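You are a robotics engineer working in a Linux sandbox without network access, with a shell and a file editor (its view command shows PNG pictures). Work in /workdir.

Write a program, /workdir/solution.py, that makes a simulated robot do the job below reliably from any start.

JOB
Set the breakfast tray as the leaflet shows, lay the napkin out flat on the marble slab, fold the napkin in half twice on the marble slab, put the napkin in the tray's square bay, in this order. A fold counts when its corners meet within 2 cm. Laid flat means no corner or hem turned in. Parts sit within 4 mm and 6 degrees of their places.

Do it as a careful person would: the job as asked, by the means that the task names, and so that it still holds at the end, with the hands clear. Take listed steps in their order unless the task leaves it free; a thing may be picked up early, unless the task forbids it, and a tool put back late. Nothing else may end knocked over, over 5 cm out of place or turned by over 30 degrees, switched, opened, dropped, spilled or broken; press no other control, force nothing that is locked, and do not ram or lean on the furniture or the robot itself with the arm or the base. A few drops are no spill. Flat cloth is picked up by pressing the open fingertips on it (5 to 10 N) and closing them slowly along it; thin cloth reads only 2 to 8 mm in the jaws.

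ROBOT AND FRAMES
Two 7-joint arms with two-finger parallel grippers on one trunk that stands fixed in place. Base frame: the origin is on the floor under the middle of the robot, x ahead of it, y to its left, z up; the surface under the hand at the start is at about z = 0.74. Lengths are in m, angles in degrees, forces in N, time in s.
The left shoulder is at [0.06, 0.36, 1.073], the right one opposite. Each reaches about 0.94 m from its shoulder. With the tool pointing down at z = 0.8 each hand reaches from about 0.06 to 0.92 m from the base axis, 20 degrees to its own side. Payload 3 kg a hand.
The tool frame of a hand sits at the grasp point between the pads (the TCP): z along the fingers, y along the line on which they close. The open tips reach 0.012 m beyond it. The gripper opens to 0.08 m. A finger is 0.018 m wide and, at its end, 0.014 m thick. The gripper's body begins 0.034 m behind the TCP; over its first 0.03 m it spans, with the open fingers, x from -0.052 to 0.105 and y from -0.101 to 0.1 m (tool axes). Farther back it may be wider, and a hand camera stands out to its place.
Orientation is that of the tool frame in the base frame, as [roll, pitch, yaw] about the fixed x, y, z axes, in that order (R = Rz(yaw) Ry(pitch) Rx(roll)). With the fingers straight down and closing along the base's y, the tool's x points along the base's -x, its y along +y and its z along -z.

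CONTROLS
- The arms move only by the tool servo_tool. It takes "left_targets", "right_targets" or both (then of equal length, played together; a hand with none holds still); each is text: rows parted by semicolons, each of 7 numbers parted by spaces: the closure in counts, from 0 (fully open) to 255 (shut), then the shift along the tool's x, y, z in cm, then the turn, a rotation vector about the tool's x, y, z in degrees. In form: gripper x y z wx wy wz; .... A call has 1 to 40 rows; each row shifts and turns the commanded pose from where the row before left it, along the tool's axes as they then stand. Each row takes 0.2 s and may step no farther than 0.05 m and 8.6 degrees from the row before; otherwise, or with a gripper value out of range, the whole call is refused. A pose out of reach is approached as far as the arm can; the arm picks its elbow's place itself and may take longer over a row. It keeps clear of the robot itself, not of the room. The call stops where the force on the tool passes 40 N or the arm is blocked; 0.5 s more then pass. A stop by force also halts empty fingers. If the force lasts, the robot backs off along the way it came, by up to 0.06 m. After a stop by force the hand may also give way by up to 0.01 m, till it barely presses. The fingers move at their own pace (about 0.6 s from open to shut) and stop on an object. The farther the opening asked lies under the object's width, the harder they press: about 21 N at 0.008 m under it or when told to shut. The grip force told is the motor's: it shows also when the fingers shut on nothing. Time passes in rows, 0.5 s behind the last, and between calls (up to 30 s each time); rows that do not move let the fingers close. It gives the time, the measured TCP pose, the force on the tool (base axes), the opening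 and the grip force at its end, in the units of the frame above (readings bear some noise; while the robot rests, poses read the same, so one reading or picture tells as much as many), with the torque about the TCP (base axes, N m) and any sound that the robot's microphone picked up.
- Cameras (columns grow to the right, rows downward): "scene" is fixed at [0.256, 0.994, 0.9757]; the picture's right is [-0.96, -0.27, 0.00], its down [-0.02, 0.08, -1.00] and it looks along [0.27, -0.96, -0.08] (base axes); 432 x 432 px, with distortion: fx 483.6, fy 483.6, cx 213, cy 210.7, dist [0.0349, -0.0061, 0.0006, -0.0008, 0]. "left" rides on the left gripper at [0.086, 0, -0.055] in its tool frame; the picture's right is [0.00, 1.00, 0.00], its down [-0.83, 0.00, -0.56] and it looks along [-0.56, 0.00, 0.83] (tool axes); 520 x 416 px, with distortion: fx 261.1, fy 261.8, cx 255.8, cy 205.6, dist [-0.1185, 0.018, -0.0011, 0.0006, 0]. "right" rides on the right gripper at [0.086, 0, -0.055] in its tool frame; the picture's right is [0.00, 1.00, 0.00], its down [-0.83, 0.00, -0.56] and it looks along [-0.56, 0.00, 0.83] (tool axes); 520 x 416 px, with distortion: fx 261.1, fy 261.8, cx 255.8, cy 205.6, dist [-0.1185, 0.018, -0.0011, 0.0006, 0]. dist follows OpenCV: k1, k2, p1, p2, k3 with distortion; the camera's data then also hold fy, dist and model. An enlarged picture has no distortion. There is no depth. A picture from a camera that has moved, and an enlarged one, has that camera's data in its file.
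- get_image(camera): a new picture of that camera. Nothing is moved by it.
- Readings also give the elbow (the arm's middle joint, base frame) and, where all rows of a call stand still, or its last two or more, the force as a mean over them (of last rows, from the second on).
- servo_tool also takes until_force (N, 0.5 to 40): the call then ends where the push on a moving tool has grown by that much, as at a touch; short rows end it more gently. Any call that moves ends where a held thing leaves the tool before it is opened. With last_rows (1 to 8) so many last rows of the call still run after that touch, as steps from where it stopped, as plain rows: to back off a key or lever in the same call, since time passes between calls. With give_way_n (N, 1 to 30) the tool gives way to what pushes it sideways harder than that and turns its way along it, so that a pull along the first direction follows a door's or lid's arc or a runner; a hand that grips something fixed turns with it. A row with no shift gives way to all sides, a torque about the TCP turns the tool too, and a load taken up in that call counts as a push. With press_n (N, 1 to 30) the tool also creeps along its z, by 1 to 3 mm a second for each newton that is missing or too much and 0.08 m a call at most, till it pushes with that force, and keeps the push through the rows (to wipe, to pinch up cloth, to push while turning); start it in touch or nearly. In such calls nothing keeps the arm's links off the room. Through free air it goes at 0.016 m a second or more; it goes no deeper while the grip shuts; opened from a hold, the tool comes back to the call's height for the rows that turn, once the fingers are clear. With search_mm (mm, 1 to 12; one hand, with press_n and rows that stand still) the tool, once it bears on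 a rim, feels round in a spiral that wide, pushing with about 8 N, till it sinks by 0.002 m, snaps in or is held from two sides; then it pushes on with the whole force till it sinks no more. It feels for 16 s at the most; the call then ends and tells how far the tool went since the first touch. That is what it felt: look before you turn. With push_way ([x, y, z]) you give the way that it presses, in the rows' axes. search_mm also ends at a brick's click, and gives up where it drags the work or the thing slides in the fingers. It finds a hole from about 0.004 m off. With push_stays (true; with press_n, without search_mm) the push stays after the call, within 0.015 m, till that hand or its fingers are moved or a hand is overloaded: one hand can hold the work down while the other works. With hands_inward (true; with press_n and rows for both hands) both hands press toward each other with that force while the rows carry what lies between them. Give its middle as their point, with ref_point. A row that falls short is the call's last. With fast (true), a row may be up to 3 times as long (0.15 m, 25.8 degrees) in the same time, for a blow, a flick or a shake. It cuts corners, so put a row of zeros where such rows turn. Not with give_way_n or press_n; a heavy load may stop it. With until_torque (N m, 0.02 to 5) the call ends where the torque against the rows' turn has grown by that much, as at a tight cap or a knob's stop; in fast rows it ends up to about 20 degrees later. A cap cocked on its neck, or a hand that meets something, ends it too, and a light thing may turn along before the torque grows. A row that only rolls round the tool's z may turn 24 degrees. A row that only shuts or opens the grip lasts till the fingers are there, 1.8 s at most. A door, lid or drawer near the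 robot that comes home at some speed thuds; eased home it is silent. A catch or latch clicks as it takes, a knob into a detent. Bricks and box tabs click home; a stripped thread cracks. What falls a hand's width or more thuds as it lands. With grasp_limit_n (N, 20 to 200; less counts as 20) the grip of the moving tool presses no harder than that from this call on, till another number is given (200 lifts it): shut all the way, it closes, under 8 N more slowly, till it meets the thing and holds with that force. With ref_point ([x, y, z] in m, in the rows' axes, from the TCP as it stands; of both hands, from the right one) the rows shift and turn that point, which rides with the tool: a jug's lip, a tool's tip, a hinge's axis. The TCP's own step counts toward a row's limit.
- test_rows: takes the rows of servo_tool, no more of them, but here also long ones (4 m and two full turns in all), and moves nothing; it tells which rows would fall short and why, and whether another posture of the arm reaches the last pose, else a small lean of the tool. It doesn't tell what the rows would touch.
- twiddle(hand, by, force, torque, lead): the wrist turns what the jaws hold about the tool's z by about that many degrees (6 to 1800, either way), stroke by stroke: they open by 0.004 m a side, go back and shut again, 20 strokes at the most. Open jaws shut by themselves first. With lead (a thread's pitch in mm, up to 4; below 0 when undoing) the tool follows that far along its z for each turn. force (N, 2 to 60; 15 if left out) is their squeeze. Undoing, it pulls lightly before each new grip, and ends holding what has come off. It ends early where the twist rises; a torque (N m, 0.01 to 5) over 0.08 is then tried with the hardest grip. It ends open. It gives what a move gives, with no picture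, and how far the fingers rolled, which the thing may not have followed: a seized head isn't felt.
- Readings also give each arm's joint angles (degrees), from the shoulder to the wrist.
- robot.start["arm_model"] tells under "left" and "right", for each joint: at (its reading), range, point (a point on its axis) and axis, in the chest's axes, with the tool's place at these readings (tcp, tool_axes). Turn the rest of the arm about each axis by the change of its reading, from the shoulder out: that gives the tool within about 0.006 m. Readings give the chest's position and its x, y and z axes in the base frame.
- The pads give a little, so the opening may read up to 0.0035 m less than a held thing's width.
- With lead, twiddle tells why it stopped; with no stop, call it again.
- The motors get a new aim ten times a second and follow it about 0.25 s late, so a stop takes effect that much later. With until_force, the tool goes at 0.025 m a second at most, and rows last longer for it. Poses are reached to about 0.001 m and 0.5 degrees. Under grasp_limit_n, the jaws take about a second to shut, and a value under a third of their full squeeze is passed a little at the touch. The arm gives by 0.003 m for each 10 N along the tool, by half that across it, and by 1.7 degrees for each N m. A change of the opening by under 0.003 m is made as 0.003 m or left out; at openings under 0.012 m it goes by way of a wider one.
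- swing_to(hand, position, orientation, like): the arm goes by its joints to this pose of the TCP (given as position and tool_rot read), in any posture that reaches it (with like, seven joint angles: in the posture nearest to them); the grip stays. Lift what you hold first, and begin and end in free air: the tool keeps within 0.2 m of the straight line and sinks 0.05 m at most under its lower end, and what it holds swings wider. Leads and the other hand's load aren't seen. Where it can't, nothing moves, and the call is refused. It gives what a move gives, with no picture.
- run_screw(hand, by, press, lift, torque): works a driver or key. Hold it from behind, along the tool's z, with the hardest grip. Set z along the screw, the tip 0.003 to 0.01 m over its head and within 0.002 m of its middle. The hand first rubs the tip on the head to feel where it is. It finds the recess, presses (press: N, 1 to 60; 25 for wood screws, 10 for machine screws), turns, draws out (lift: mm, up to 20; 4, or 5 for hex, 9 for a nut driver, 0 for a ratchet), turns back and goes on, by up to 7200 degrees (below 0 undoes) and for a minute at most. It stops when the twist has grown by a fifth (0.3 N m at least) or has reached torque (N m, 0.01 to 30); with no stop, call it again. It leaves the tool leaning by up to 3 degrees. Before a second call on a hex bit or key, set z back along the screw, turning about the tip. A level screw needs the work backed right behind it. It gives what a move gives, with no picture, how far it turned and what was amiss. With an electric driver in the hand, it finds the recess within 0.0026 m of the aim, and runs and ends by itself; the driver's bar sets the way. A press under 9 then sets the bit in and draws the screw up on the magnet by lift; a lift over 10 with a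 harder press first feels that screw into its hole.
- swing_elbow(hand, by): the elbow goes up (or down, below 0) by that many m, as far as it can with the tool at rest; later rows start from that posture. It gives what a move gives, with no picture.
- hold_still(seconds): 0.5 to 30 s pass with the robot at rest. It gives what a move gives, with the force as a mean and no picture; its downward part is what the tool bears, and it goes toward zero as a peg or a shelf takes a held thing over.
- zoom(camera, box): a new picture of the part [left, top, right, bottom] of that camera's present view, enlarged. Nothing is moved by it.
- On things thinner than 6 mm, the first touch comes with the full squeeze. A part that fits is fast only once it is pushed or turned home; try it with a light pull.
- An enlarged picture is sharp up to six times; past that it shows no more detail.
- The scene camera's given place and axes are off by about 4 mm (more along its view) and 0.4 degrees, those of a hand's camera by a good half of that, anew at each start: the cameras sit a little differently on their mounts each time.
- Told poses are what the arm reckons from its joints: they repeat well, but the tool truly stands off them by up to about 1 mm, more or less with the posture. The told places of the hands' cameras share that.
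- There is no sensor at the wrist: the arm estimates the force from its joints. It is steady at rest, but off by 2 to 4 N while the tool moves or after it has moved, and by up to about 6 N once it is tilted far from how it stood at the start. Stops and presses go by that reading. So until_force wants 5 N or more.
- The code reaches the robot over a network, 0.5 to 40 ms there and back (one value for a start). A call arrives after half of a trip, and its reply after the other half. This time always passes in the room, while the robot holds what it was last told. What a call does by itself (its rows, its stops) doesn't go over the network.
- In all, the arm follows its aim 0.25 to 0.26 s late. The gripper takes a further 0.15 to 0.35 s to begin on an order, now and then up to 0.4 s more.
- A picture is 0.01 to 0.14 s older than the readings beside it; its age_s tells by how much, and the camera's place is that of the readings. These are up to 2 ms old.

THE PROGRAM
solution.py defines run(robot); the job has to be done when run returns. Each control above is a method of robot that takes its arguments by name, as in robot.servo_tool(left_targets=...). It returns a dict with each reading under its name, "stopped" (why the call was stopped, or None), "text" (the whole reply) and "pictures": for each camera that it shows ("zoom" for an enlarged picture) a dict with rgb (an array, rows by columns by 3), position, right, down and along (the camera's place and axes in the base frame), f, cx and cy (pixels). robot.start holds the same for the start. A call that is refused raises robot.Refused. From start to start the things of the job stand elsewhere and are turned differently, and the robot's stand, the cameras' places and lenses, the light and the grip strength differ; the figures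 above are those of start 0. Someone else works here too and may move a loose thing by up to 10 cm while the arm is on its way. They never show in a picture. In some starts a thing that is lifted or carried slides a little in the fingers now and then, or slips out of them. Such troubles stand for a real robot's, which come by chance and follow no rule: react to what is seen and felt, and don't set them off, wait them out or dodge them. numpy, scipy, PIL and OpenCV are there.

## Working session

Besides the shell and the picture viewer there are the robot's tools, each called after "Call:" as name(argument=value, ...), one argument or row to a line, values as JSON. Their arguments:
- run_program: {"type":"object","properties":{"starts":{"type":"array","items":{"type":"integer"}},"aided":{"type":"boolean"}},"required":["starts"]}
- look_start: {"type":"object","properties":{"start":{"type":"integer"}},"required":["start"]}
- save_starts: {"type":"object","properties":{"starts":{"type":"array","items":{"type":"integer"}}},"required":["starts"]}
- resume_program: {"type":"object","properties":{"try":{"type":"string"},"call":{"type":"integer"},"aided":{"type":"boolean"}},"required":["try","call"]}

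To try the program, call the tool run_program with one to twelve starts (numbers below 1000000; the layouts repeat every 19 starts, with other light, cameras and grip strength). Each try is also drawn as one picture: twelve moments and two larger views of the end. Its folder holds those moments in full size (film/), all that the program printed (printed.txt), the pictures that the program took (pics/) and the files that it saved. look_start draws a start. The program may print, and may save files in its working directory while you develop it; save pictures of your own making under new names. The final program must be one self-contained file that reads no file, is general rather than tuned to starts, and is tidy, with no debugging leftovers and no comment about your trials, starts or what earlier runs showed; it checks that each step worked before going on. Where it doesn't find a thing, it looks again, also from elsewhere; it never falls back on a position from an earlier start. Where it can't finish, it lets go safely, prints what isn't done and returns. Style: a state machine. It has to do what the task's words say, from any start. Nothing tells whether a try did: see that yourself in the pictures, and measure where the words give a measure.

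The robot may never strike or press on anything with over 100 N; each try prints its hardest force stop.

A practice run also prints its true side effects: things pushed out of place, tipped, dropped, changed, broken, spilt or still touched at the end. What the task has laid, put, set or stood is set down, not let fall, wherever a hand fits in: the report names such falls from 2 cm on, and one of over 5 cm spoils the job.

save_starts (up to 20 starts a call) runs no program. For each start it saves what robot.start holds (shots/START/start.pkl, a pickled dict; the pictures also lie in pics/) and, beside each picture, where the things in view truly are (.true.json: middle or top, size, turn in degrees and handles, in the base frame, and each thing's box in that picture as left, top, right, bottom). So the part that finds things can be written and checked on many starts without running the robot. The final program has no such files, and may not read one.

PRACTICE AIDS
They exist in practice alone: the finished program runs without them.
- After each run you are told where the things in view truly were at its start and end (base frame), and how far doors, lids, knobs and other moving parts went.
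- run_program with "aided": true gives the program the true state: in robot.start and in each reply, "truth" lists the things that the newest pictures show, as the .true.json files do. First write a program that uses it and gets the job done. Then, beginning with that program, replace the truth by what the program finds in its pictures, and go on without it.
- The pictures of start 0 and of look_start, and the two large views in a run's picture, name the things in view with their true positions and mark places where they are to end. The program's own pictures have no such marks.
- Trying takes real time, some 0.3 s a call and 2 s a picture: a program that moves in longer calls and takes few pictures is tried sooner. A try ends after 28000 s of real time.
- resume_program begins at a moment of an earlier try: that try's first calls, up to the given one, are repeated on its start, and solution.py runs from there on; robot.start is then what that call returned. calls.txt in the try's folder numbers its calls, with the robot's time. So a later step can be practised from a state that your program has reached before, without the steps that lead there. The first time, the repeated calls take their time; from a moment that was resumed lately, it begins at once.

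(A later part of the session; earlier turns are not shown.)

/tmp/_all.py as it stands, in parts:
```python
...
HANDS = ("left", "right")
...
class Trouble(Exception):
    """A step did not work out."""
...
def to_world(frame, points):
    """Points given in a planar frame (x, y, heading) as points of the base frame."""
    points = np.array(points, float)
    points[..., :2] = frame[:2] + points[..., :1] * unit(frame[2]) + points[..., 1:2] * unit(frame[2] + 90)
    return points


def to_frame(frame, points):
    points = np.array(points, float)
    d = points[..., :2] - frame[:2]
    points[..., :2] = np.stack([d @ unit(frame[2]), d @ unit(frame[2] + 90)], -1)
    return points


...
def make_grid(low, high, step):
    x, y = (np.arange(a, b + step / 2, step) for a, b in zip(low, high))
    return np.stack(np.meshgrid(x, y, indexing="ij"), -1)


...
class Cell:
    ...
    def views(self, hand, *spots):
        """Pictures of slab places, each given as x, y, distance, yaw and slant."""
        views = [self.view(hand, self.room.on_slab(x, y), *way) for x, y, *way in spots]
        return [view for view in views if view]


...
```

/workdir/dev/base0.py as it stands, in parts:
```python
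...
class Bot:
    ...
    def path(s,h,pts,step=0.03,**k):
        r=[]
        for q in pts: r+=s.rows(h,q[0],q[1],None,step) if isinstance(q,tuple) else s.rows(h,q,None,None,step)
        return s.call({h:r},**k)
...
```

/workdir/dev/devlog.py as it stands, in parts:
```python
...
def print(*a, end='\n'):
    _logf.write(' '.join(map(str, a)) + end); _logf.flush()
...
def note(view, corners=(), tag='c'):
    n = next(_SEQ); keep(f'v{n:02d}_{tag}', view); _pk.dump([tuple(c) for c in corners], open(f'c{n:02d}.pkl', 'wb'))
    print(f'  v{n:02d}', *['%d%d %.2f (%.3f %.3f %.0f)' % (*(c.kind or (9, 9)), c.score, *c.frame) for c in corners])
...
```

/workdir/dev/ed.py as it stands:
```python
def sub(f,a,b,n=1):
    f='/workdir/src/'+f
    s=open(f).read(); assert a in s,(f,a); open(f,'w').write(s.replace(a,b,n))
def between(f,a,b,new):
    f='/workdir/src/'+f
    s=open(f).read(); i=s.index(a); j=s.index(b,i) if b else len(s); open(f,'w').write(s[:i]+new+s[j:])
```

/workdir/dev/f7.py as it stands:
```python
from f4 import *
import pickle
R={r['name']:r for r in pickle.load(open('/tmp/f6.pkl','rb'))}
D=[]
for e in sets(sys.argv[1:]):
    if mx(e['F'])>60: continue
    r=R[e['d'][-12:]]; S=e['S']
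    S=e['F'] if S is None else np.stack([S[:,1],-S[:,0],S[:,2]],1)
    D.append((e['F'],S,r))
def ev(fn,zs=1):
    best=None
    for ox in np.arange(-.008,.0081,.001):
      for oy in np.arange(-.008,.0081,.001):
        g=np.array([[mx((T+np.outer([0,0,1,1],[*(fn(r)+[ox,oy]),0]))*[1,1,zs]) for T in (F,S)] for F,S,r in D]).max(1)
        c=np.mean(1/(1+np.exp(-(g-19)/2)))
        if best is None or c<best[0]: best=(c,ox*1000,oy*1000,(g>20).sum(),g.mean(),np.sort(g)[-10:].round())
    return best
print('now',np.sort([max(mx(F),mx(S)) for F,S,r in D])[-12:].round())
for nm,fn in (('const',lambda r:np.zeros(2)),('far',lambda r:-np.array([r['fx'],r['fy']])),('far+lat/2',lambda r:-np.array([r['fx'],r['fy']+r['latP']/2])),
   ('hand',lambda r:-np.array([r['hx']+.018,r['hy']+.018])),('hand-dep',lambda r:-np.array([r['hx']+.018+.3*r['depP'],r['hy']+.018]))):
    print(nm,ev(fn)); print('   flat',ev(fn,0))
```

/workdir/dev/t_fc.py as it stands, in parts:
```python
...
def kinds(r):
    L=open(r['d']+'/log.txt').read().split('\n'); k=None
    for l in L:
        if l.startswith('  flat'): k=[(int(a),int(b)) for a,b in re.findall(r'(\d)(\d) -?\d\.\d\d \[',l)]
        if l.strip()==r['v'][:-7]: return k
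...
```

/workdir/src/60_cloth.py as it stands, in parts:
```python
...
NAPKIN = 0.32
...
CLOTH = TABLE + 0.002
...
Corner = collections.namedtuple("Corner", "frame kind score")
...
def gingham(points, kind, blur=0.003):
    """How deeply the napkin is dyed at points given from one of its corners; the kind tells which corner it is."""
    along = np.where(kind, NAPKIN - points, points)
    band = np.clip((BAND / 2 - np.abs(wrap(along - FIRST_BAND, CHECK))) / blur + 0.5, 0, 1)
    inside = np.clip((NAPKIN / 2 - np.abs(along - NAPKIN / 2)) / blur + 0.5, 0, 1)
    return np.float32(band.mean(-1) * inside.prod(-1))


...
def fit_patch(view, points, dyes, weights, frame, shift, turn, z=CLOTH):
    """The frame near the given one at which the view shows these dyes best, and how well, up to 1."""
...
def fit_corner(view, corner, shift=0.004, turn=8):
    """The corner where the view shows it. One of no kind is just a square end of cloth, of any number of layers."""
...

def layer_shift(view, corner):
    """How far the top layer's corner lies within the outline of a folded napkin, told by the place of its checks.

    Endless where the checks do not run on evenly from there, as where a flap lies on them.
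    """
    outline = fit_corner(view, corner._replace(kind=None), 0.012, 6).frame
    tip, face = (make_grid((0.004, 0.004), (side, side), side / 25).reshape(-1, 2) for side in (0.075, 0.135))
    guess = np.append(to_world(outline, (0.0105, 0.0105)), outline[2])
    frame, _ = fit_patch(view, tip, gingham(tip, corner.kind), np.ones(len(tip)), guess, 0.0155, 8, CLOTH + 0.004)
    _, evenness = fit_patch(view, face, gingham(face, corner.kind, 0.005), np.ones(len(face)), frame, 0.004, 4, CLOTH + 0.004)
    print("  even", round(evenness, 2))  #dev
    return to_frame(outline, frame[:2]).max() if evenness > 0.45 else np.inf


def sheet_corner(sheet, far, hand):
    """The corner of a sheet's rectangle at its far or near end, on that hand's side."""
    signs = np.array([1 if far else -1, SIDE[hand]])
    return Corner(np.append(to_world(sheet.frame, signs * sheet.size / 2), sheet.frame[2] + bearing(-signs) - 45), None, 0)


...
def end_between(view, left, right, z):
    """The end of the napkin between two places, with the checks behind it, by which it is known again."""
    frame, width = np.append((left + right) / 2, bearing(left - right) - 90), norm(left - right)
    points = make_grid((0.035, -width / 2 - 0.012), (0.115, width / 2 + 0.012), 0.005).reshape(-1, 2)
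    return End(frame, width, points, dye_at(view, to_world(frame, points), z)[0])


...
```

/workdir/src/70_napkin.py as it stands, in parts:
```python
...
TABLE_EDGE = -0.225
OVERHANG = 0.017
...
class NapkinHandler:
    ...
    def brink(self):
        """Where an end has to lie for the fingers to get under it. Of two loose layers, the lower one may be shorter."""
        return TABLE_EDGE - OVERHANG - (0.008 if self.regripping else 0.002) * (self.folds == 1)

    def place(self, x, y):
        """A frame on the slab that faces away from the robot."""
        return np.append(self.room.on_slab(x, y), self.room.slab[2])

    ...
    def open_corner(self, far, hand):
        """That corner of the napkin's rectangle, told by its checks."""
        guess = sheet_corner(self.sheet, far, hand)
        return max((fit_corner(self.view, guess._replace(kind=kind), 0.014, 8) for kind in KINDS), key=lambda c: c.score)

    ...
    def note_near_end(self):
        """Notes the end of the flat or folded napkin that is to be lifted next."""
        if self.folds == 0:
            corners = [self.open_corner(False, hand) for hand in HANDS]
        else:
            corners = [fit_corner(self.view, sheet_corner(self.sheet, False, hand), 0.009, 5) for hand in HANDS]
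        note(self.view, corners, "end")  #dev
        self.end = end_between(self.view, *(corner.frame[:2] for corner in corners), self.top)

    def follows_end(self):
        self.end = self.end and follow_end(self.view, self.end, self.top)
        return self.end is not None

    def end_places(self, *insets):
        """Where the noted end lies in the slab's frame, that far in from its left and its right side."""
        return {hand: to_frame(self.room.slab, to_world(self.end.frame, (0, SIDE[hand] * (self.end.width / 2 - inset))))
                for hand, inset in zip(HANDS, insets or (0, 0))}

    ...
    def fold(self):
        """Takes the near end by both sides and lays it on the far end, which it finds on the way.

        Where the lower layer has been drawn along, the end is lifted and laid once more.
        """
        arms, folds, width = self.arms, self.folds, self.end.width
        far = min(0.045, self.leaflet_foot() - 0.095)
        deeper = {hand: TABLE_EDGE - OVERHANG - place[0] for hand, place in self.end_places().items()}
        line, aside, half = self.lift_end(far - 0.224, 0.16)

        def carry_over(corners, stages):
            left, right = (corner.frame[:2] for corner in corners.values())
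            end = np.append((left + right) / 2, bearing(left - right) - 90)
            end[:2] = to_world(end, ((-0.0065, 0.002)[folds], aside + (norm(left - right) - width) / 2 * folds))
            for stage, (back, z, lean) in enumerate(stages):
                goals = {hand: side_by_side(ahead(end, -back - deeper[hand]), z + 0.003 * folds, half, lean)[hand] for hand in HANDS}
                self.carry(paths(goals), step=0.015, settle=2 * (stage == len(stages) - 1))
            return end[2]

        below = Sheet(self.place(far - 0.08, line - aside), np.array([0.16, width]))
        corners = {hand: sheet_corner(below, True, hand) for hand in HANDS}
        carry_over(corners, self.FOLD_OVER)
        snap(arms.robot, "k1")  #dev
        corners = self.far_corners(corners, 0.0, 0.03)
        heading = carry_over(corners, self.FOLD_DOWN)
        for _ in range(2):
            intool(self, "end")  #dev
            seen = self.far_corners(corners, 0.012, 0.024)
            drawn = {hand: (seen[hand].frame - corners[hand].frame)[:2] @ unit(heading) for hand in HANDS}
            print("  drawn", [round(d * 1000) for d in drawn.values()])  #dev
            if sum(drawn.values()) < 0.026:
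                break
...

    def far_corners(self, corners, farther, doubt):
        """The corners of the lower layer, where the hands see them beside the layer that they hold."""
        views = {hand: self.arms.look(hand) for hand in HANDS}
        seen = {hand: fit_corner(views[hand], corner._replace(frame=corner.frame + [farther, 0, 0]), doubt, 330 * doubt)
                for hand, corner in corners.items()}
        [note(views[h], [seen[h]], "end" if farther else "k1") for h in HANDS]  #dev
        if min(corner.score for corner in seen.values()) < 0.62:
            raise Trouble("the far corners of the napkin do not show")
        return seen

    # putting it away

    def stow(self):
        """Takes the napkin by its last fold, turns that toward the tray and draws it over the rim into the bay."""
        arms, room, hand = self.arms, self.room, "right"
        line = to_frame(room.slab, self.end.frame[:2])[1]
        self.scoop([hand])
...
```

```bash
cd /workdir; cat src/10_base.py
```

```text
"""Sets the breakfast tray, lays the napkin flat, folds it twice and puts it in the tray's bay."""
import collections
import contextlib
import copy
import enum
import itertools

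import cv2
import numpy as np
from scipy import ndimage, optimize
from scipy.spatial.transform import Rotation

TABLE = 0.74
UP = np.array([0.0, 0.0, 1.0])
HANDS = ("left", "right")
SIDE = {"left": 1, "right": -1}
OTHER = {"left": "right", "right": "left"}
SHOULDER = {"left": np.array([0.06, 0.36]), "right": np.array([0.06, -0.36])}
WRIST_RANGE = {"left": (-195, 105), "right": (-105, 195)}
OPEN = 0.08
TIP = 0.012
CAMERA_AT = np.array([0.0855, 0.0, -0.054])
CAMERA_PITCH = 34.0


class Trouble(Exception):
    """A step did not work out."""


# ---------------------------------------------------------------- geometry

def unit(degrees):
    a = np.radians(degrees)
    return np.stack([np.cos(a), np.sin(a)], -1)


def bearing(v):
    v = np.asarray(v)
    return np.degrees(np.arctan2(v[..., 1], v[..., 0]))


def wrap(degrees, period=360.0):
    return (degrees + period / 2) % period - period / 2


def norm(v):
    return np.linalg.norm(v, axis=-1)


def lift(xy, z):
    xy = np.asarray(xy, float)[..., :2]
    return np.concatenate([xy, np.broadcast_to(z, xy.shape[:-1])[..., None]], -1)


def to_world(frame, points):
    """Points given in a planar frame (x, y, heading) as points of the base frame."""
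    points = np.array(points, float)
    points[..., :2] = frame[:2] + points[..., :1] * unit(frame[2]) + points[..., 1:2] * unit(frame[2] + 90)
    return points


def to_frame(frame, points):
    points = np.array(points, float)
    d = points[..., :2] - frame[:2]
    points[..., :2] = np.stack([d @ unit(frame[2]), d @ unit(frame[2] + 90)], -1)
    return points


def turned(v, about, degrees):
    return Rotation.from_rotvec(np.multiply(about, degrees), degrees=True).apply(v)


def pose(xy, z, yaw, pitch=0.0, lean=(0.0, 0.0)):
    """A tool pose as (x, y, z, yaw, tilt about x, tilt about y).

    Yaw is the way the camera faces. Pitch tilts the wrist that way, about the closing line; lean tilts it
    toward a direction of the base frame, by the vector's length in degrees.
    """
    toward = pitch * unit(yaw) + lean
    return np.array([xy[0], xy[1], z, yaw, -toward[1], toward[0]], float)


def shifted(p, dx=0.0, dy=0.0, dz=0.0):
    return p + [dx, dy, dz, 0, 0, 0]


def at_height(p, z):
    return shifted(p, dz=z - p[2])


def axes(p):
    tilt = Rotation.from_rotvec([p[4], p[5], 0], degrees=True)
    return (tilt * Rotation.from_euler("z", p[3], degrees=True)).as_matrix() @ np.diag([-1.0, 1.0, -1.0])


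def pose_from(position, rot, near_yaw):
    matrix = Rotation.from_euler("xyz", rot, degrees=True).as_matrix()
    up = -matrix[:, 2]
    axis = np.cross([0, 0, 1], up)
    tilt = axis / max(norm(axis), 1e-9) * np.arccos(np.clip(up[2], -1, 1))
    yaw = bearing(-(Rotation.from_rotvec(-tilt).as_matrix() @ matrix)[:, 0])
    return np.array([*position, near_yaw + wrap(yaw - near_yaw), *np.degrees(tilt[:2])])


def viewpoint(target, distance, yaw, slant=0.0):
    """The pose whose camera looks at a table point from that far, slanted from straight down."""
    p = pose((0, 0), 0, yaw, CAMERA_PITCH - slant)
    back = np.array([*(-np.sin(np.radians(slant)) * unit(yaw)), np.cos(np.radians(slant))])
    p[:3] = lift(target, TABLE) + distance * back - axes(p) @ CAMERA_AT
    return p


def wrist_allows(hand, p):
    low, high = WRIST_RANGE[hand]
    return low <= p[3] - bearing(p[:2] - SHOULDER[hand]) <= high


# ---------------------------------------------------------------- pictures

def box_points(x, y, z):
    return np.array([[a, b, c] for a in x for b in y for c in z])


class View:
    """A picture of a hand camera with its place, corrected by that camera's calibration.

    Its tones are the logs of red over green and of green over blue, both zero on marble, and of the brightness.
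    """

    def __init__(self, picture, tool, opening, correction, white):
        self.rgb, self.white = picture["rgb"], white
        self.size = np.array(self.rgb.shape[1::-1])
        self.focal = np.array([picture["f"], picture.get("fy", picture["f"])])
        self.middle = np.array([picture["cx"], picture["cy"]])
        self.dist = np.array(picture.get("dist", np.zeros(5)), float)
        self.told_position = np.array(picture["position"], float)
        self.told_axes = np.array([picture["right"], picture["down"], picture["along"]], float).T
        self.tool, self.opening, self.floor = tool, opening, 0.0
        self.correct(correction)
        self.free = self._unhidden()
        log = np.log(cv2.GaussianBlur(self.rgb.astype(np.float32), (0, 0), 0.9) + 8)
        red, green, blue = np.moveaxis(log, -1, 0)
        self.tones = np.float32(np.stack([red - green - white[0], green - blue - white[1], log.mean(-1)], -1))

    def correct(self, correction):
        """Applies a shift and a turn of the camera on its mount, and a shift in the base frame."""
        self.correction = correction
        self.position = self.told_position + self.told_axes @ correction[:3] + correction[6:]
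        self.axes = self.told_axes @ Rotation.from_rotvec(correction[3:6]).as_matrix()

    def project(self, points):
        d = np.float32((np.asarray(points) - self.position) @ self.axes)
        depth = np.maximum(d[..., 2], 1e-3)
        x, y = np.clip(d[..., 0] / depth, -2, 2), np.clip(d[..., 1] / depth, -2, 2)
        k1, k2, p1, p2, _ = self.dist.tolist()
        r2 = x * x + y * y
        k = 1 + k1 * r2 + k2 * r2 * r2
        bent = [x * k + 2 * p1 * x * y + p2 * (r2 + 2 * x * x), y * k + p1 * (r2 + 2 * y * y) + 2 * p2 * x * y]
        return np.stack(bent, -1) * self.focal + self.middle

    def ground(self, pixels, z=TABLE):
        """Where the rays of these pixels meet the level z."""
        flat = ((np.asarray(pixels, float) - self.middle) / self.focal).reshape(-1, 1, 2)
        rays = lift(cv2.undistortPoints(flat, np.eye(3), self.dist)[:, 0], 1.0) @ self.axes.T
        return (self.position + rays * ((z - self.position[2]) / rays[:, 2:]))[:, :2]

    def _unhidden(self):
        """The pixels that the hand's own fingers and body leave free."""
        free = np.ones(self.rgb.shape[:2], np.uint8)
        gap = self.opening / 2
        blocks = [box_points((-0.03, 0.022), (y, y + 0.04), (-0.04, -0.032)) for y in np.arange(-0.1, 0.09, 0.04)]
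        for s in (-1, 1):
            pad = box_points((-0.011, 0.011), (s * (gap - 0.002), s * (gap + 0.016)), (-0.009, 0.014))
            root = box_points((-0.012, 0.012), (s * (gap + 0.004), s * (gap + 0.028)), (-0.04, -0.026))
            blocks += [pad, np.vstack([pad[::2], root])]
        for block in blocks:
            self._hide(free, self.tool[:3] + block @ axes(self.tool).T)
        free[[0, -1]] = free[:, [0, -1]] = 0
        return free

    def _hide(self, free, points):
        cv2.fillConvexPoly(free, cv2.convexHull(np.round(self.project(points)).astype(np.int32)), 0)

    def behind(self, bodies, floor=0.0):
        """The same view without what lies under the floor, or what these bodies, each given by its points, cover."""
        view = copy.copy(self)
        view.free, view.floor = self.free.copy(), floor
        for points in bodies:
            self._hide(view.free, points)
        return view

    def sample(self, image, pixels, border=cv2.BORDER_REPLICATE):
        flat = np.asarray(pixels, np.float32).reshape(-1, 2)
        padded = np.pad(flat, ((0, -len(flat) % 512), (0, 0))).reshape(-1, 512, 2)
        values = cv2.remap(image, padded, None, cv2.INTER_LINEAR, borderMode=border)
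        return values.reshape(-1, *image.shape[2:])[:len(flat)].reshape(*pixels.shape[:-1], *image.shape[2:])

    def sees(self, pixels):
        return self.sample(self.free, pixels, cv2.BORDER_CONSTANT) > 0

    def tones_at(self, points):
        """The tones at these points, and which of the points are in sight."""
        pixels = self.project(points)
        return self.sample(self.tones, pixels), self.sees(pixels) & (points[..., 2] > self.floor)

    def contrast(self, points, normals, reach, sharp=False):
        """How plainly an edge shows across each point, from 0 to 1, and which of the points are in sight.

        With sharp, what goes on changing outside the edge, as in soft shade or in print, does not count.
        """
        weights = np.float32([2.5, 2.0, 1.0])
        (inner, seen), (outer, seen_too) = (self.tones_at(points + s * reach * normals) for s in (-1, 1))
        step = norm((inner - outer) * weights)
        noise = norm((self.tones_at(points + 3 * reach * normals)[0] - outer) * weights) if sharp else 0.0
        return (step - noise) / (step + noise + 0.15), seen & seen_too


def make_grid(low, high, step):
    x, y = (np.arange(a, b + step / 2, step) for a, b in zip(low, high))
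    return np.stack(np.meshgrid(x, y, indexing="ij"), -1)


# ---------------------------------------------------------------- the arms

FELL_SHORT = "it fell short"


def counts(opening):
    return int(round(np.clip(255 * (1 - opening / OPEN), 0, 255)))


class Arms:
    """Moves the hands to poses of the base frame and takes their pictures."""

    def __init__(self, robot):
        self.robot = robot
        self.reading = robot.start
        self.aim = {hand: np.zeros(6) for hand in HANDS}
        self.aim = {hand: self.measured(hand) for hand in HANDS}
        self.closure = {hand: counts(self.opening(hand)) for hand in HANDS}
        self.correction = {hand: np.zeros(9) for hand in HANDS}
        self.white = {hand: np.array([0.11, 0.12]) for hand in HANDS}
        self.lens = {}

    def measured(self, hand):
        return pose_from(self.reading[hand + "_position"], self.reading[hand + "_tool_rot"], self.aim[hand][3])

    def opening(self, hand):
        return self.reading[hand + "_grip_width"]

    def force(self, hand):
        return np.array(self.reading.get(hand + "_mean force", self.reading[hand + "_force"]))

    def _track(self, paths, step, turn):
        """The poses, row by row, that take each hand through its waypoints in step with the other."""
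        tracks = {hand: [self.aim[hand]] for hand in paths}
        for goals in zip(*paths.values()):
            spans = [goal - track[-1] for goal, track in zip(goals, tracks.values())]
            n = max(max(norm(s[:3]) / step, np.hypot(s[3], norm(s[4:])) * 1.15 / turn) for s in spans)
            n = max(1, int(np.ceil(n - 1e-6)))
            for span, track in zip(spans, tracks.values()):
                start = track[-1]
                track += [start + span * (i + 1) / n for i in range(n)]
        return tracks

    def _rows(self, hand, track, closure=None):
        """The rows of a track, in the course of which the fingers go evenly to the closure, if one is given."""
        rows = []
        closures = np.linspace(self.closure[hand], self.closure[hand] if closure is None else closure, len(track))
        for a, b, fingers in zip(track, track[1:], closures[1:]):
            shift = axes(a).T @ (b[:3] - a[:3]) * 100
            turn = Rotation.from_matrix(axes(a).T @ axes(b)).as_rotvec(degrees=True)
            rows.append(f"{fingers:.0f} " + " ".join(f"{v:.4f}" for v in (*shift, *turn)))
        return rows

    def _servo(self, rows, **options):
        self.reading = self.robot.servo_tool(**{h + "_targets": ";".join(r) for h, r in rows.items()}, **options)
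        if "40 N" in (self.reading["stopped"] or ""): print("HARD", self.reading["clock"], options, self.reading["stopped"][:150])  #dev
        return self.reading["stopped"]

    def move_both(self, paths, step=0.045, turn=8.4, settle=0, **options):
        """Runs the waypoints of one hand or both. Tells why the move ended early, or None."""
        tracks = self._track(paths, step, turn)
        tracks = {hand: track + [track[-1]] * settle for hand, track in tracks.items()}
        for first in range(0, len(next(iter(tracks.values()))) - 1, 40):
            part = {hand: track[first:first + 41] for hand, track in tracks.items()}
            stopped = self._servo({hand: self._rows(hand, track) for hand, track in part.items()}, **options)
            for hand, track in part.items():
                self.aim[hand] = track[-1]
                miss = self.measured(hand) - track[-1]
                if stopped or norm(miss[:3]) > 0.003 or norm(miss[3:]) > 1.5:
                    self.aim[hand] = self.measured(hand)
                if not stopped and (norm(miss[:3]) > 0.012 or norm(miss[3:]) > 5):
                    stopped = FELL_SHORT
                    print("SHORT", hand, miss, track[-1], [l for l in self.reading["text"].split("\n") if "reach" in l or hand + "_joint" in l])  #dev
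            if stopped:
                return stopped
        return None

    def move(self, hand, *waypoints, **options):
        return self.move_both({hand: waypoints}, **options)

    def twist(self, hand):
        """How far the upper arm or the forearm is rolled out of the arm's upright plane."""
        return np.abs(self.reading[hand + "_joint angles"])[[2, 4]].max()

    def raise_elbow(self, hand):
        if self.twist(hand) > 25:
            print("  elbow", hand, self.reading[hand + "_joint angles"], self.reading["clock"], end=" ")  #dev
            with contextlib.suppress(self.robot.Refused):
                self.reading = self.robot.swing_elbow(hand=hand, by=0.2)
            print("->", self.reading[hand + "_joint angles"], self.reading["clock"], np.round((self.measured(hand) - self.aim[hand]) * [1000, 1000, 1000, 1, 1, 1], 1))  #dev

    def swing(self, hand, goal, roll=0.0):
        """Goes to the goal by the joints, into the posture with the elbow upright and the forearm rolled that far."""
        rot = Rotation.from_matrix(axes(goal)).as_euler("xyz", degrees=True)
        s, aside = SIDE[hand], float(bearing(goal[:2] - SHOULDER[hand]))
        like = [-s * aside, 0, 0, 145, roll, 40, s * (float(goal[3]) - aside) - roll]
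        try:
            self.reading = self.robot.swing_to(hand=hand, position=goal[:3].tolist(), orientation=rot.tolist(), like=like)
        except self.robot.Refused as refusal:
            raise Trouble(f"the {hand} arm finds no way back") from refusal
        self.aim[hand] = goal.copy()
        self.aim[hand] = self.measured(hand)
        print("  SWING", hand, self.aim[hand], self.reading[hand + "_joint angles"])  #dev

    def home_in(self, hand, goal, tolerance=0.0006):
        """Takes out what a free hand's measured pose still lacks of the goal."""
        for _ in range(3):
            miss = goal - self.measured(hand)
            if norm(miss[:3]) < tolerance and norm(miss[3:]) < 0.6:
                break
            if self.move(hand, self.aim[hand] + miss, settle=1):
                return
        self.aim[hand] = goal.copy()

    def reaches(self, paths):
        """Whether the arms can follow these waypoints from where they are."""
        if not all(wrist_allows(hand, p) for hand, path in paths.items() for p in path):
            return False
        tracks = self._track(paths, 0.15, 30)
        rows = {hand + "_targets": ";".join(self._rows(hand, track)) for hand, track in tracks.items()}
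        try:
            return "fall short" not in self.robot.test_rows(**rows)["text"]
        except self.robot.Refused:
            return False

    def set_opening(self, hand, opening):
        """The opening that the next move goes to."""
        self.closure[hand] = counts(opening)

    def grip(self, hands, *openings, **options):
        """Takes the fingers of these hands through the openings while the arms stand still."""
        for hand in hands:
            self.set_opening(hand, openings[-1])
        return self._servo({hand: [f"{counts(w)} 0 0 0 0 0 0" for w in openings] for hand in hands}, **options)

    def move_fingers(self, goals, opening, steps, **options):
        """Takes the fingers evenly to that opening while their hands move to the goals."""
        rows = {hand: self._rows(hand, np.linspace(self.aim[hand], goal, steps + 1), counts(opening))
                for hand, goal in goals.items()}
        for hand, goal in goals.items():
            self.set_opening(hand, opening)
            rows[hand] += self._rows(hand, [goal] * 3)
        stopped = self._servo(rows, **options)
        for hand, goal in goals.items():
            self.aim[hand] = self.measured(hand) if stopped or options else goal
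        return stopped

    def look(self, hand):
        picture = self.robot.get_image(camera=hand)["pictures"][hand]
        return View(picture, self.measured(hand), self.opening(hand), self.correction[hand], self.white[hand])

    def zoom(self, hand, points):
        """An enlarged picture that takes in these points, as far as the camera sees them."""
        whole = self.lens.get(hand) or self.look(hand)
        self.lens[hand] = whole
        tool = self.measured(hand)
        in_tool = (np.reshape(points, (-1, 3)) - tool[:3]) @ axes(tool)
        pixels = whole.project(whole.tool[:3] + in_tool @ axes(whole.tool).T)
        low, high = np.clip(pixels.min(0), 0, whole.size), np.clip(pixels.max(0), 0, whole.size)
        span = whole.size * np.clip(np.max((high - low) / whole.size), 0.17, 1.0)
        corner = np.clip((low + high - span) / 2, 0, whole.size - span)
        box = [int(v) for v in (*corner, *(corner + span))]
        picture = self.robot.zoom(camera=hand, box=box)["pictures"]["zoom"]
        return View(picture, tool, self.opening(hand), self.correction[hand], self.white[hand])
```

```bash
cd /workdir/dev; cat f4.py; python3 f6.py 057 058 059 2>&1 | tail -50; python3 f7.py 057 058 059
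```

```text
import sys; sys.path.insert(0,'/workdir/dev')
from clib import *
from f3 import sets,mx
import re
G['print']=lambda *a,**k:None
nums=lambda s:[float(x) for x in re.findall(r'-?\d+\.?\d*(?:e-?\d+)?',s)]
def face(v,frame,kind,span,z,shift=.014,turn=6,lo=(.012,.012)):
    pts=make_grid(lo,span,.004).reshape(-1,2)
    return fit_patch(v,pts,gingham(pts,kind,.004),np.ones(len(pts)),frame,shift,turn,z)
def info(e):
    L=e['L']; k2=e['k2']
    fl=[l for l in L[:e['k1']] if l.startswith('  flat')][-1]
    hem,side=map(int,fl.split()[1])
    kf=[i for i,l in enumerate(L[:k2]) if l.startswith('== FOLD')][-1]
    sv=[l.split()[0] for l in L[:kf] if re.match(r'  v\d+ *$',l)][-1]
    O=np.array(eval(re.search(r'\[\[.*\]\]',[l for l in L[:kf] if l.startswith('NAP OFFER1')][-1])[0]))[e['order']]
    S=np.array(nums([l for l in L if l.startswith('slab')][-1])[:3])
    ends=np.array(nums([l for l in L[:kf] if l.startswith('  end')][-1])).reshape(2,2)
    k1v=[l for l in L[k2:] if re.match(r'  v\d+ 99',l)][:2]
    car=np.array(nums([l for l in L[k2:e['k']] if l.startswith('  carry')][-1]))
    taut=nums([l for l in L[kf:k2] if l.startswith('  taut')][-1])
    e.update(hem=hem,side=side,sv=V(e['d'],sv+'_survey'),O=O,ends=to_world(S,ends),kv=[V(e['d'],l.split()[0]+'_k1') for l in k1v],
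        est=[np.array(nums(l.split('(')[1])) for l in k1v],hand=car[:2],rhand=car[5:7],taut=taut,slab=S,kf=kf)
    return e
f=lambda v:'(%s)'%' '.join('%3.0f'%(x*1000) for x in v[:2])
if __name__=='__main__':
  R=[]
  for e in sets(sys.argv[1:]):
    if mx(e['F'])>60: continue
    info(e); hem,side=e['hem'],e['side']; F=e['F']
    near,s1=face(e['sv'],np.array([*e['ends'][0],-90]),(side,hem),(.15,.12),CLOTH+.002,lo=(.03,.012))
    far,s2=face(e['kv'][0],np.array([*e['est'][0][:2],180]),(1-hem,side),(.085,.11),CLOTH+.002)
    cen=(F[2:].mean(0)-F[:2].mean(0))[:2]
    dn=near[:2]-e['ends'][0]; df=far[:2]-e['est'][0][:2]
    corr=df-dn*[-1,1]
    print(e['d'][-12:],'near',f(near[:2]-e['O'][2,:2]),'out',f(e['ends'][0]-e['O'][2,:2]),'%.2f'%s1,'far',f(far[:2]-e['K'][1,:2]),'out',f(e['est'][0][:2]-e['K'][1,:2]),'%.2f'%s2,'cen',f(cen),'corr',f(corr),'new',f(cen+corr),'z',np.round((e['K'][:2,2]-.74)*1000))
    R.append([cen,corr,dn*[-1,1],df,mx(F)/1000+0*cen]); 
  R=np.array(R)*1000
  for nm,x in (('old',R[:,0]),('new',R[:,0]+R[:,1]),('half',R[:,0]+R[:,1]/2),('far only',R[:,0]+R[:,3]),('near only',R[:,0]-R[:,2])): print(nm,x.mean(0).round(1),x.std(0).round(1))
             depP depO latP   tx   ox   ty   oy   bx   by   cx   cy   fx   fy   ez  eoz   ey  eoy   z0  out   hx   hy nang fang
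057_start190    7    6   -4   24   19   18   19    3    2    5   -1    4    2    0   -2   18   17    4    5  -19  -14    1   -0
057_start198    0    7   -6   32   18   16   21    6    2    9   -6    9   -2    5   -6   13   20    2    5  -16  -18    0    1
057_start202    6    7   -7   29   26   17   18    7    1    3   -1    0    0    4    1   14   17    1    6  -24  -15   -0    0
057_start205    3    7    4   31   19   21   20   11    5   15  -12    6    0    9    0   16   17   -3    6  -16  -18    2    2
057_start206    3    9   -6   35   29    9    6    6    1    7   -4   -1    3   12    8    6    3   -2    7  -27  -13    2    1
057_start207   -0   10    5   42   25   -2   18    3    1   11   -7    3   -1   15    2    1   22   12    7  -22  -17   -1    0
057_start208    3    9   -1   42   33   11   -4    4    0   -2   -4    5   -3   18    7    9   -5   -7    6  -21  -19   -0    1
058_start190    1    3   -3   22   10   22   22    5    3    7   -6    6    0   -1  -12   21   20    2    4  -14  -19   -0    1
058_start191   -4    3   -2   26   21   17   16    4    3    6    3    3   -0    3   -2   15   17   -2    5  -15  -18    1    2
058_start194   -7    1   -1   28   22   11    7    4    3   -3    7    2   -3    5    1   11    8   11    6  -17  -18    0   -2
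058_start195   -1    1   -3   28   20   12   16    5    3    7    3    5   -4    1   -5   12   16    6    4  -15  -23   -0   -3
058_start196   -4    6   -1   27   21   20   20    6    1    8    2    1    2    3   -3   18   19    7    4  -21  -16   -1    1
058_start200   -3    1  -11   28   20   13   13    5    2    7   -4    5   -4    4   -5   12   13    6    5  -14  -21    1    2
058_start203   -3    2   15   30   13   22   18    6    6   11   -1    8   -2    2   -6   19   12    8    5  -11  -21   -1    1
058_start205   -6    2    0   31   19   15   13    7    5    7    5   -3    6    2   -7   13   13    5    4  -22  -13   -1   -1
058_start207   -1    5   -3   26   25   13   11    5    2    2    4    1    0    1    2   12   13    7    5  -22  -17    1   -1
059_start300    5    8   -3   29   18   19   19    2    4    3    0    1    0    5   -2   17   19    3    5  -23  -17   -1    1
059_start301   -8    3    1   27   17   21   20    5    3    9    1    3   -0    3   -5   18   19    9    4  -17  -19   -0    1
059_start302    5    4   -2   28   29   15   15    3    1   -2    7    9   -0    5    5   14   13    0    6  -11  -17   -0    0
059_start303   -6    2    1   29   31   17    5   -8   -3    6    4    1   -0    2    5   17    4   12    4  -16  -19    0    1
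059_start304   -6    2   -5   22    2   19   12    1    5    4    1    4    0   -2  -13   17    8   14    4  -14  -18    0    0
059_start305  -10   -1   -5   19   18   12    8    4    1   -3    3    5   -1   -3   -2   11    8   11    5  -12  -18   -1   -1
059_start306    1    2   -2   30   23   16   18    9    0   11   -1    2    4    5    1   13   17   -2    6  -17  -13    2    1
059_start308  -10    3   -2   28   18   13    9    7    0    4    5    3   -4    0   -7   14   13   12    4  -17  -22   -1    0
059_start309   -4    3    0   21   20    5   20   -0    5    1    2   -0   -1   -9   -3    6   22    9    7  -20  -17    1    0
059_start310   -4    2   -3   32   24   16   20   15   -1   19   -6    6   -3    0   -4   15   19    6    6  -13  -19    1    1
059_start311    4   10   -3   29   19   22   21   -4    6    7   -7   11  -10    7   -3   17   20    9    5  -14  -29   -0    3
mean           -1    4   -2   29   21   15   15    4    2    6   -1    4   -1    4   -2   14   14    5    5  -17  -18    0    0
sd            4.9  3.1  4.5  5.2  6.2  5.5  6.2  4.2  2.2  5.2  4.7  3.3  2.9  5.4  5.0  4.5  6.4  5.4  0.9  4.2  3.2  0.8  1.3
          tx   33   60   27  100   56  -36  -24   20  -23   30  -41    0   -2   88   50  -45  -22  -36   43  -38    6    1   17
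          ox   31   32   -4   56  100  -43  -43   -5  -64  -15    5  -23    5   53   91  -47  -33  -40   53  -39   21   18    0
          ty   11  -11    4  -36  -43  100   38    6   28   26  -10   33   -0  -22  -40   96   16  -13  -59   36  -23    7   41
          oy   24   12   11  -24  -43   38  100   24   40   56  -35   28   -0  -31  -47   38   94    3  -15   16   -7    9   32
          bx    0  -11   -0   20   -5    6   24  100    0   47  -26   -2   27    9  -14    0   21  -38   20   -1   31   30   -4
          cx    5   10   28   30  -15   26   56   47    5  100  -61   18    7   11  -25   23   47   -6   -9   12   -6   35   45
          cy  -46  -54   -3  -41    5  -10  -35  -26  -14  -61  100  -40   20  -44    2    2  -25   34  -35    3   18  -36  -59
now [18. 19. 21. 21. 22. 23. 24. 24. 25. 28. 32. 36.]
const (np.float64(0.408144521213936), np.float64(1.0000000000000009), np.float64(4.0), np.int64(8), np.float64(18.063784864334277), array([19., 19., 21., 23., 24., 24., 25., 28., 31., 37.]))
   flat (np.float64(0.33763439707309795), np.float64(-1.0), np.float64(2.999999999999999), np.int64(5), np.float64(16.55115500368633), array([18., 19., 19., 19., 20., 21., 22., 23., 26., 38.]))
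far (np.float64(0.3763869652359255), np.float64(2.999999999999999), np.float64(2.0), np.int64(7), np.float64(17.577268725956188), array([19., 19., 20., 20., 21., 24., 25., 28., 33., 39.]))
   flat (np.float64(0.3110105818976884), np.float64(2.999999999999999), np.float64(1.0000000000000009), np.int64(5), np.float64(16.29237721497885), array([17., 18., 18., 19., 19., 21., 21., 26., 27., 38.]))
far+lat/2 (np.float64(0.38331529262434494), np.float64(2.999999999999999), np.float64(0.0), np.int64(7), np.float64(17.65439725608013), array([19., 19., 20., 21., 21., 24., 25., 28., 33., 37.]))
   flat (np.float64(0.31867131132330506), np.float64(2.999999999999999), np.float64(0.0), np.int64(6), np.float64(16.338817622913787), array([17., 18., 18., 19., 21., 21., 21., 27., 27., 37.]))
hand (np.float64(0.38174178964981414), np.float64(2.0), np.float64(2.999999999999999), np.int64(7), np.float64(17.787999567519822), array([19., 19., 19., 20., 24., 25., 28., 29., 30., 37.]))
   flat (np.float64(0.31342938664338194), np.float64(1.0000000000000009), np.float64(2.0), np.int64(5), np.float64(16.428399566662968), array([17., 18., 18., 18., 19., 21., 23., 27., 29., 37.]))
hand-dep (np.float64(0.37939855771727893), np.float64(1.0000000000000009), np.float64(2.999999999999999), np.int64(7), np.float64(17.669190697171594), array([19., 19., 19., 21., 24., 25., 26., 28., 31., 39.]))
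   flat (np.float64(0.3159444310882209), np.float64(1.0000000000000009), np.float64(2.0), np.int64(5), np.float64(16.496951051870493), array([17., 18., 18., 18., 20., 21., 25., 26., 29., 38.]))
```

```bash
cd /workdir; cp -r src /tmp/src_before_fold; python3 - <<'E'
import sys; sys.path.insert(0,'dev')
from ed import *
sub('60_cloth.py','''def layer_shift(view, corner):''','''def fit_checks(view, corner, low, high, shift, turn, z):
    """The corner as told by the checks on that part of its own layer, which holds also where its tip is bent or other layers show."""
    points = make_grid(low, high, 0.004).reshape(-1, 2)
    frame, score = fit_patch(view, points, gingham(points, corner.kind, 0.004), np.ones(len(points)), corner.frame, shift, turn, z)
    return Corner(frame, corner.kind, score)


def layer_shift(view, corner):''')
sub('70_napkin.py','''        return TABLE_EDGE - OVERHANG - (0.008 if self.regripping else 0.002) * (self.folds == 1)''',
'''        return TABLE_EDGE - OVERHANG - (0.006 if self.regripping else 0.002) * (self.folds == 1)''')
between('70_napkin.py','''        if self.folds == 0:
            corners = [self.open_corner(False, hand) for hand in HANDS]''','''    def follows_end''','''        if self.folds == 0:
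            corners = [self.open_corner(False, hand) for hand in HANDS]
        else:
            corners = [fit_corner(self.view, sheet_corner(self.sheet, False, hand), 0.009, 5) for hand in HANDS]
        note(self.view, corners, "end")  #dev
        places = to_frame(self.sheet.frame, [corner.frame[:2] for corner in corners])
        if self.folds == 1:
            places[:, 0] = 0.002 - NAPKIN / 2
        self.end = end_between(self.view, *to_world(self.sheet.frame, places), self.top)

''')
sub('70_napkin.py','''        deeper = {hand: TABLE_EDGE - OVERHANG - place[0] for hand, place in self.end_places().items()}''',
'''        deeper = {hand: (1, 0.3)[folds] * (TABLE_EDGE - OVERHANG - place[0]) for hand, place in self.end_places().items()}''')
sub('70_napkin.py','(-0.0065, 0.002)[folds]','(-0.0065, -0.001)[folds]')
sub('70_napkin.py','''            raise Trouble("the far corners of the napkin do not show")
''','''            raise Trouble("the far corners of the napkin do not show")
        if layered:
            along_hem, along_side = self.kinds["left"]
            guess = Corner(np.append(seen["left"].frame[:2], self.room.slab[2] + 180), (1 - along_hem, along_side), 0)
            tips = fit_checks(views["left"], guess, (0.012, 0.012), (0.085, 0.11), 0.014, 6, CLOTH + 0.002)
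            print("  checks", (tips.frame - seen["left"].frame)[:2] * 1000, tips.score)  #dev
            if tips.score > 0.35:
                seen["left"] = seen["left"]._replace(frame=np.append(to_world(tips.frame, (-0.003, -0.002)), tips.frame[2]))
''')
sub('70_napkin.py','''    def far_corners(self, corners, farther, doubt):
        """The corners of the lower layer, where the hands see them beside the layer that they hold."""''',
'''    def far_corners(self, corners, farther, doubt, layered=False):
        """The corners of the lower layer, where the hands see them beside the layer that they hold.

        Where that is layered itself, its loose tips at the left blur the outline, and the checks tell their place.
        """''')
sub('70_napkin.py','corners = self.far_corners(corners, 0.0, 0.03)','corners = self.far_corners(corners, 0.0, 0.03, layered=folds == 1)')
E
sed -n 300,312p src/70_napkin.py; grep -h "taut" runs/05[789]*/log.txt | grep "^  taut" | awk '{printf "%.1f %.3f | ", ($3-$2)*1000, $4}'
```

```text
        arms.move_both({hand: [end] for hand, end in ends.items()}, step=0.008)
        arms.move_both({hand: [at_height(end, HOVER)] for hand, end in ends.items()}, step=0.02)

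    def slide(self, start, goal, floor=TABLE, yaw=0.0):
        """Presses the open fingers on the napkin at one frame and slides it to the other.

        The cloth lags a little behind the fingers, so they go that much farther, and never by a short way.
        """
        arms, hand = self.arms, "right"
        turn = 1.04 * (goal[2] - start[2])
        direct = norm((goal - start)[:2]) > 0.025 or self.folds != 2 or floor > TABLE
        via = start[:2] if direct else goal[:2] + 0.025 * unit(self.room.slab[2])
        beyond = goal[:2] + 0.003 * unit(bearing(goal[:2] - via))
5.2 0.325 | 4.8 0.163 | 8.3 0.320 | 7.6 0.324 | 5.4 0.321 | 7.0 0.317 | 5.4 0.158 | 5.7 0.323 | 7.0 0.316 | 6.3 0.316 | 6.4 0.158 | 9.1 0.325 | 6.4 0.321 | 13.0 0.322 | 5.7 0.159 | 9.1 0.317 | 5.5 0.319 | 7.4 0.164 | 13.0 0.320 | 6.5 0.157 | 7.6 0.319 | 6.2 0.320 | 6.3 0.164 | 9.3 0.316 | 4.9 0.318 | 4.4 0.158 | 4.5 0.321 | 4.6 0.159 | 10.4 0.323 | 6.7 0.321 | 5.6 0.162 | 9.3 0.319 | 4.4 0.160 | 6.8 0.320 | 4.4 0.161 | 5.1 0.320 | 5.4 0.164 | 8.9 0.322 | 10.1 0.321 | 13.0 0.317 | 9.4 0.321 | 9.4 0.325 | 4.5 0.157 | 13.0 0.319 | 8.5 0.321 | 4.2 0.159 | 7.6 0.316 | 5.0 0.162 | 13.0 0.323 | 1.7 0.330 | 11.1 0.320 | 7.5 0.319 | 4.7 0.156 | 6.3 0.320 | 3.7 0.160 | 11.3 0.317 | 7.5 0.322 | 6.0 0.158 | 13.0 0.324 | 13.0 0.317 | 4.0 0.162 | 8.0 0.317 | 5.8 0.319 | 4.2 0.157 | 5.0 0.321 | 5.2 0.161 | 9.0 0.317 | 5.8 0.159 | 6.1 0.321 | 4.3 0.163 | 10.2 0.317 | 7.6 0.320 | 6.7 0.158 | 8.8 0.319 | 5.9 0.159 | 5.5 0.321 | 11.7 0.324 | 5.1 0.162 | 
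```

```bash
cd /workdir/dev; python3 f8.py 057 058 059 | (head -1; tail -48); cat v3.py
```

```text
          idx over depO droop  lat   ux   uz   uy   sx   sz   tx   tz    w  out   lx   ly   lz   bz  gap
 -31  -23   59  -20  100
import sys; sys.path.insert(0,'/workdir/dev')
from clib import *
from f3 import sets
import re
want=sys.argv[1:]
ims=[]
for e in sets(sorted(set(w[:3] for w in want))):
    if e['d'][-12:].replace('_start',':') not in want: continue
    L=e['L']
    def nextv(k): return [l.split()[0] for l in L[k:] if re.match(r'  v\d+ *$',l)][0]
    kf1=[i for i,l in enumerate(L[:e['k']]) if l.startswith('NAP FOLD1')][-1]
    shut=[os.path.basename(f)[:-4] for f in sorted(glob.glob(e['d']+'/v*_shut.pkl'))]
    for k,T,idx in ((kf1,e['F1'],[2,3]),(e['k'],e['F'],[0,1,2,3])):
        v=V(e['d'],nextv(k)+'_survey'); px=v.project(T); c=px[idx].mean(0); r=45
        im=cv2.warpAffine(np.ascontiguousarray(v.rgb),np.array([[4,0,4*(r-c[0])],[0,4,4*(r-c[1])]],float),(8*r,8*r),flags=cv2.INTER_CUBIC)
        for i in idx: cv2.circle(im,tuple(int(x) for x in (px[i]-c+r)*4),3,[(0,0,255),(0,255,255),(0,255,0),(255,255,0)][i],-1)
        ims.append(lab(im,e['d'][-12:]+' z'+','.join('%.0f'%((T[i,2]-.74)*1000) for i in idx)))
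mont(ims,4,'/workdir/view/a.png')
```

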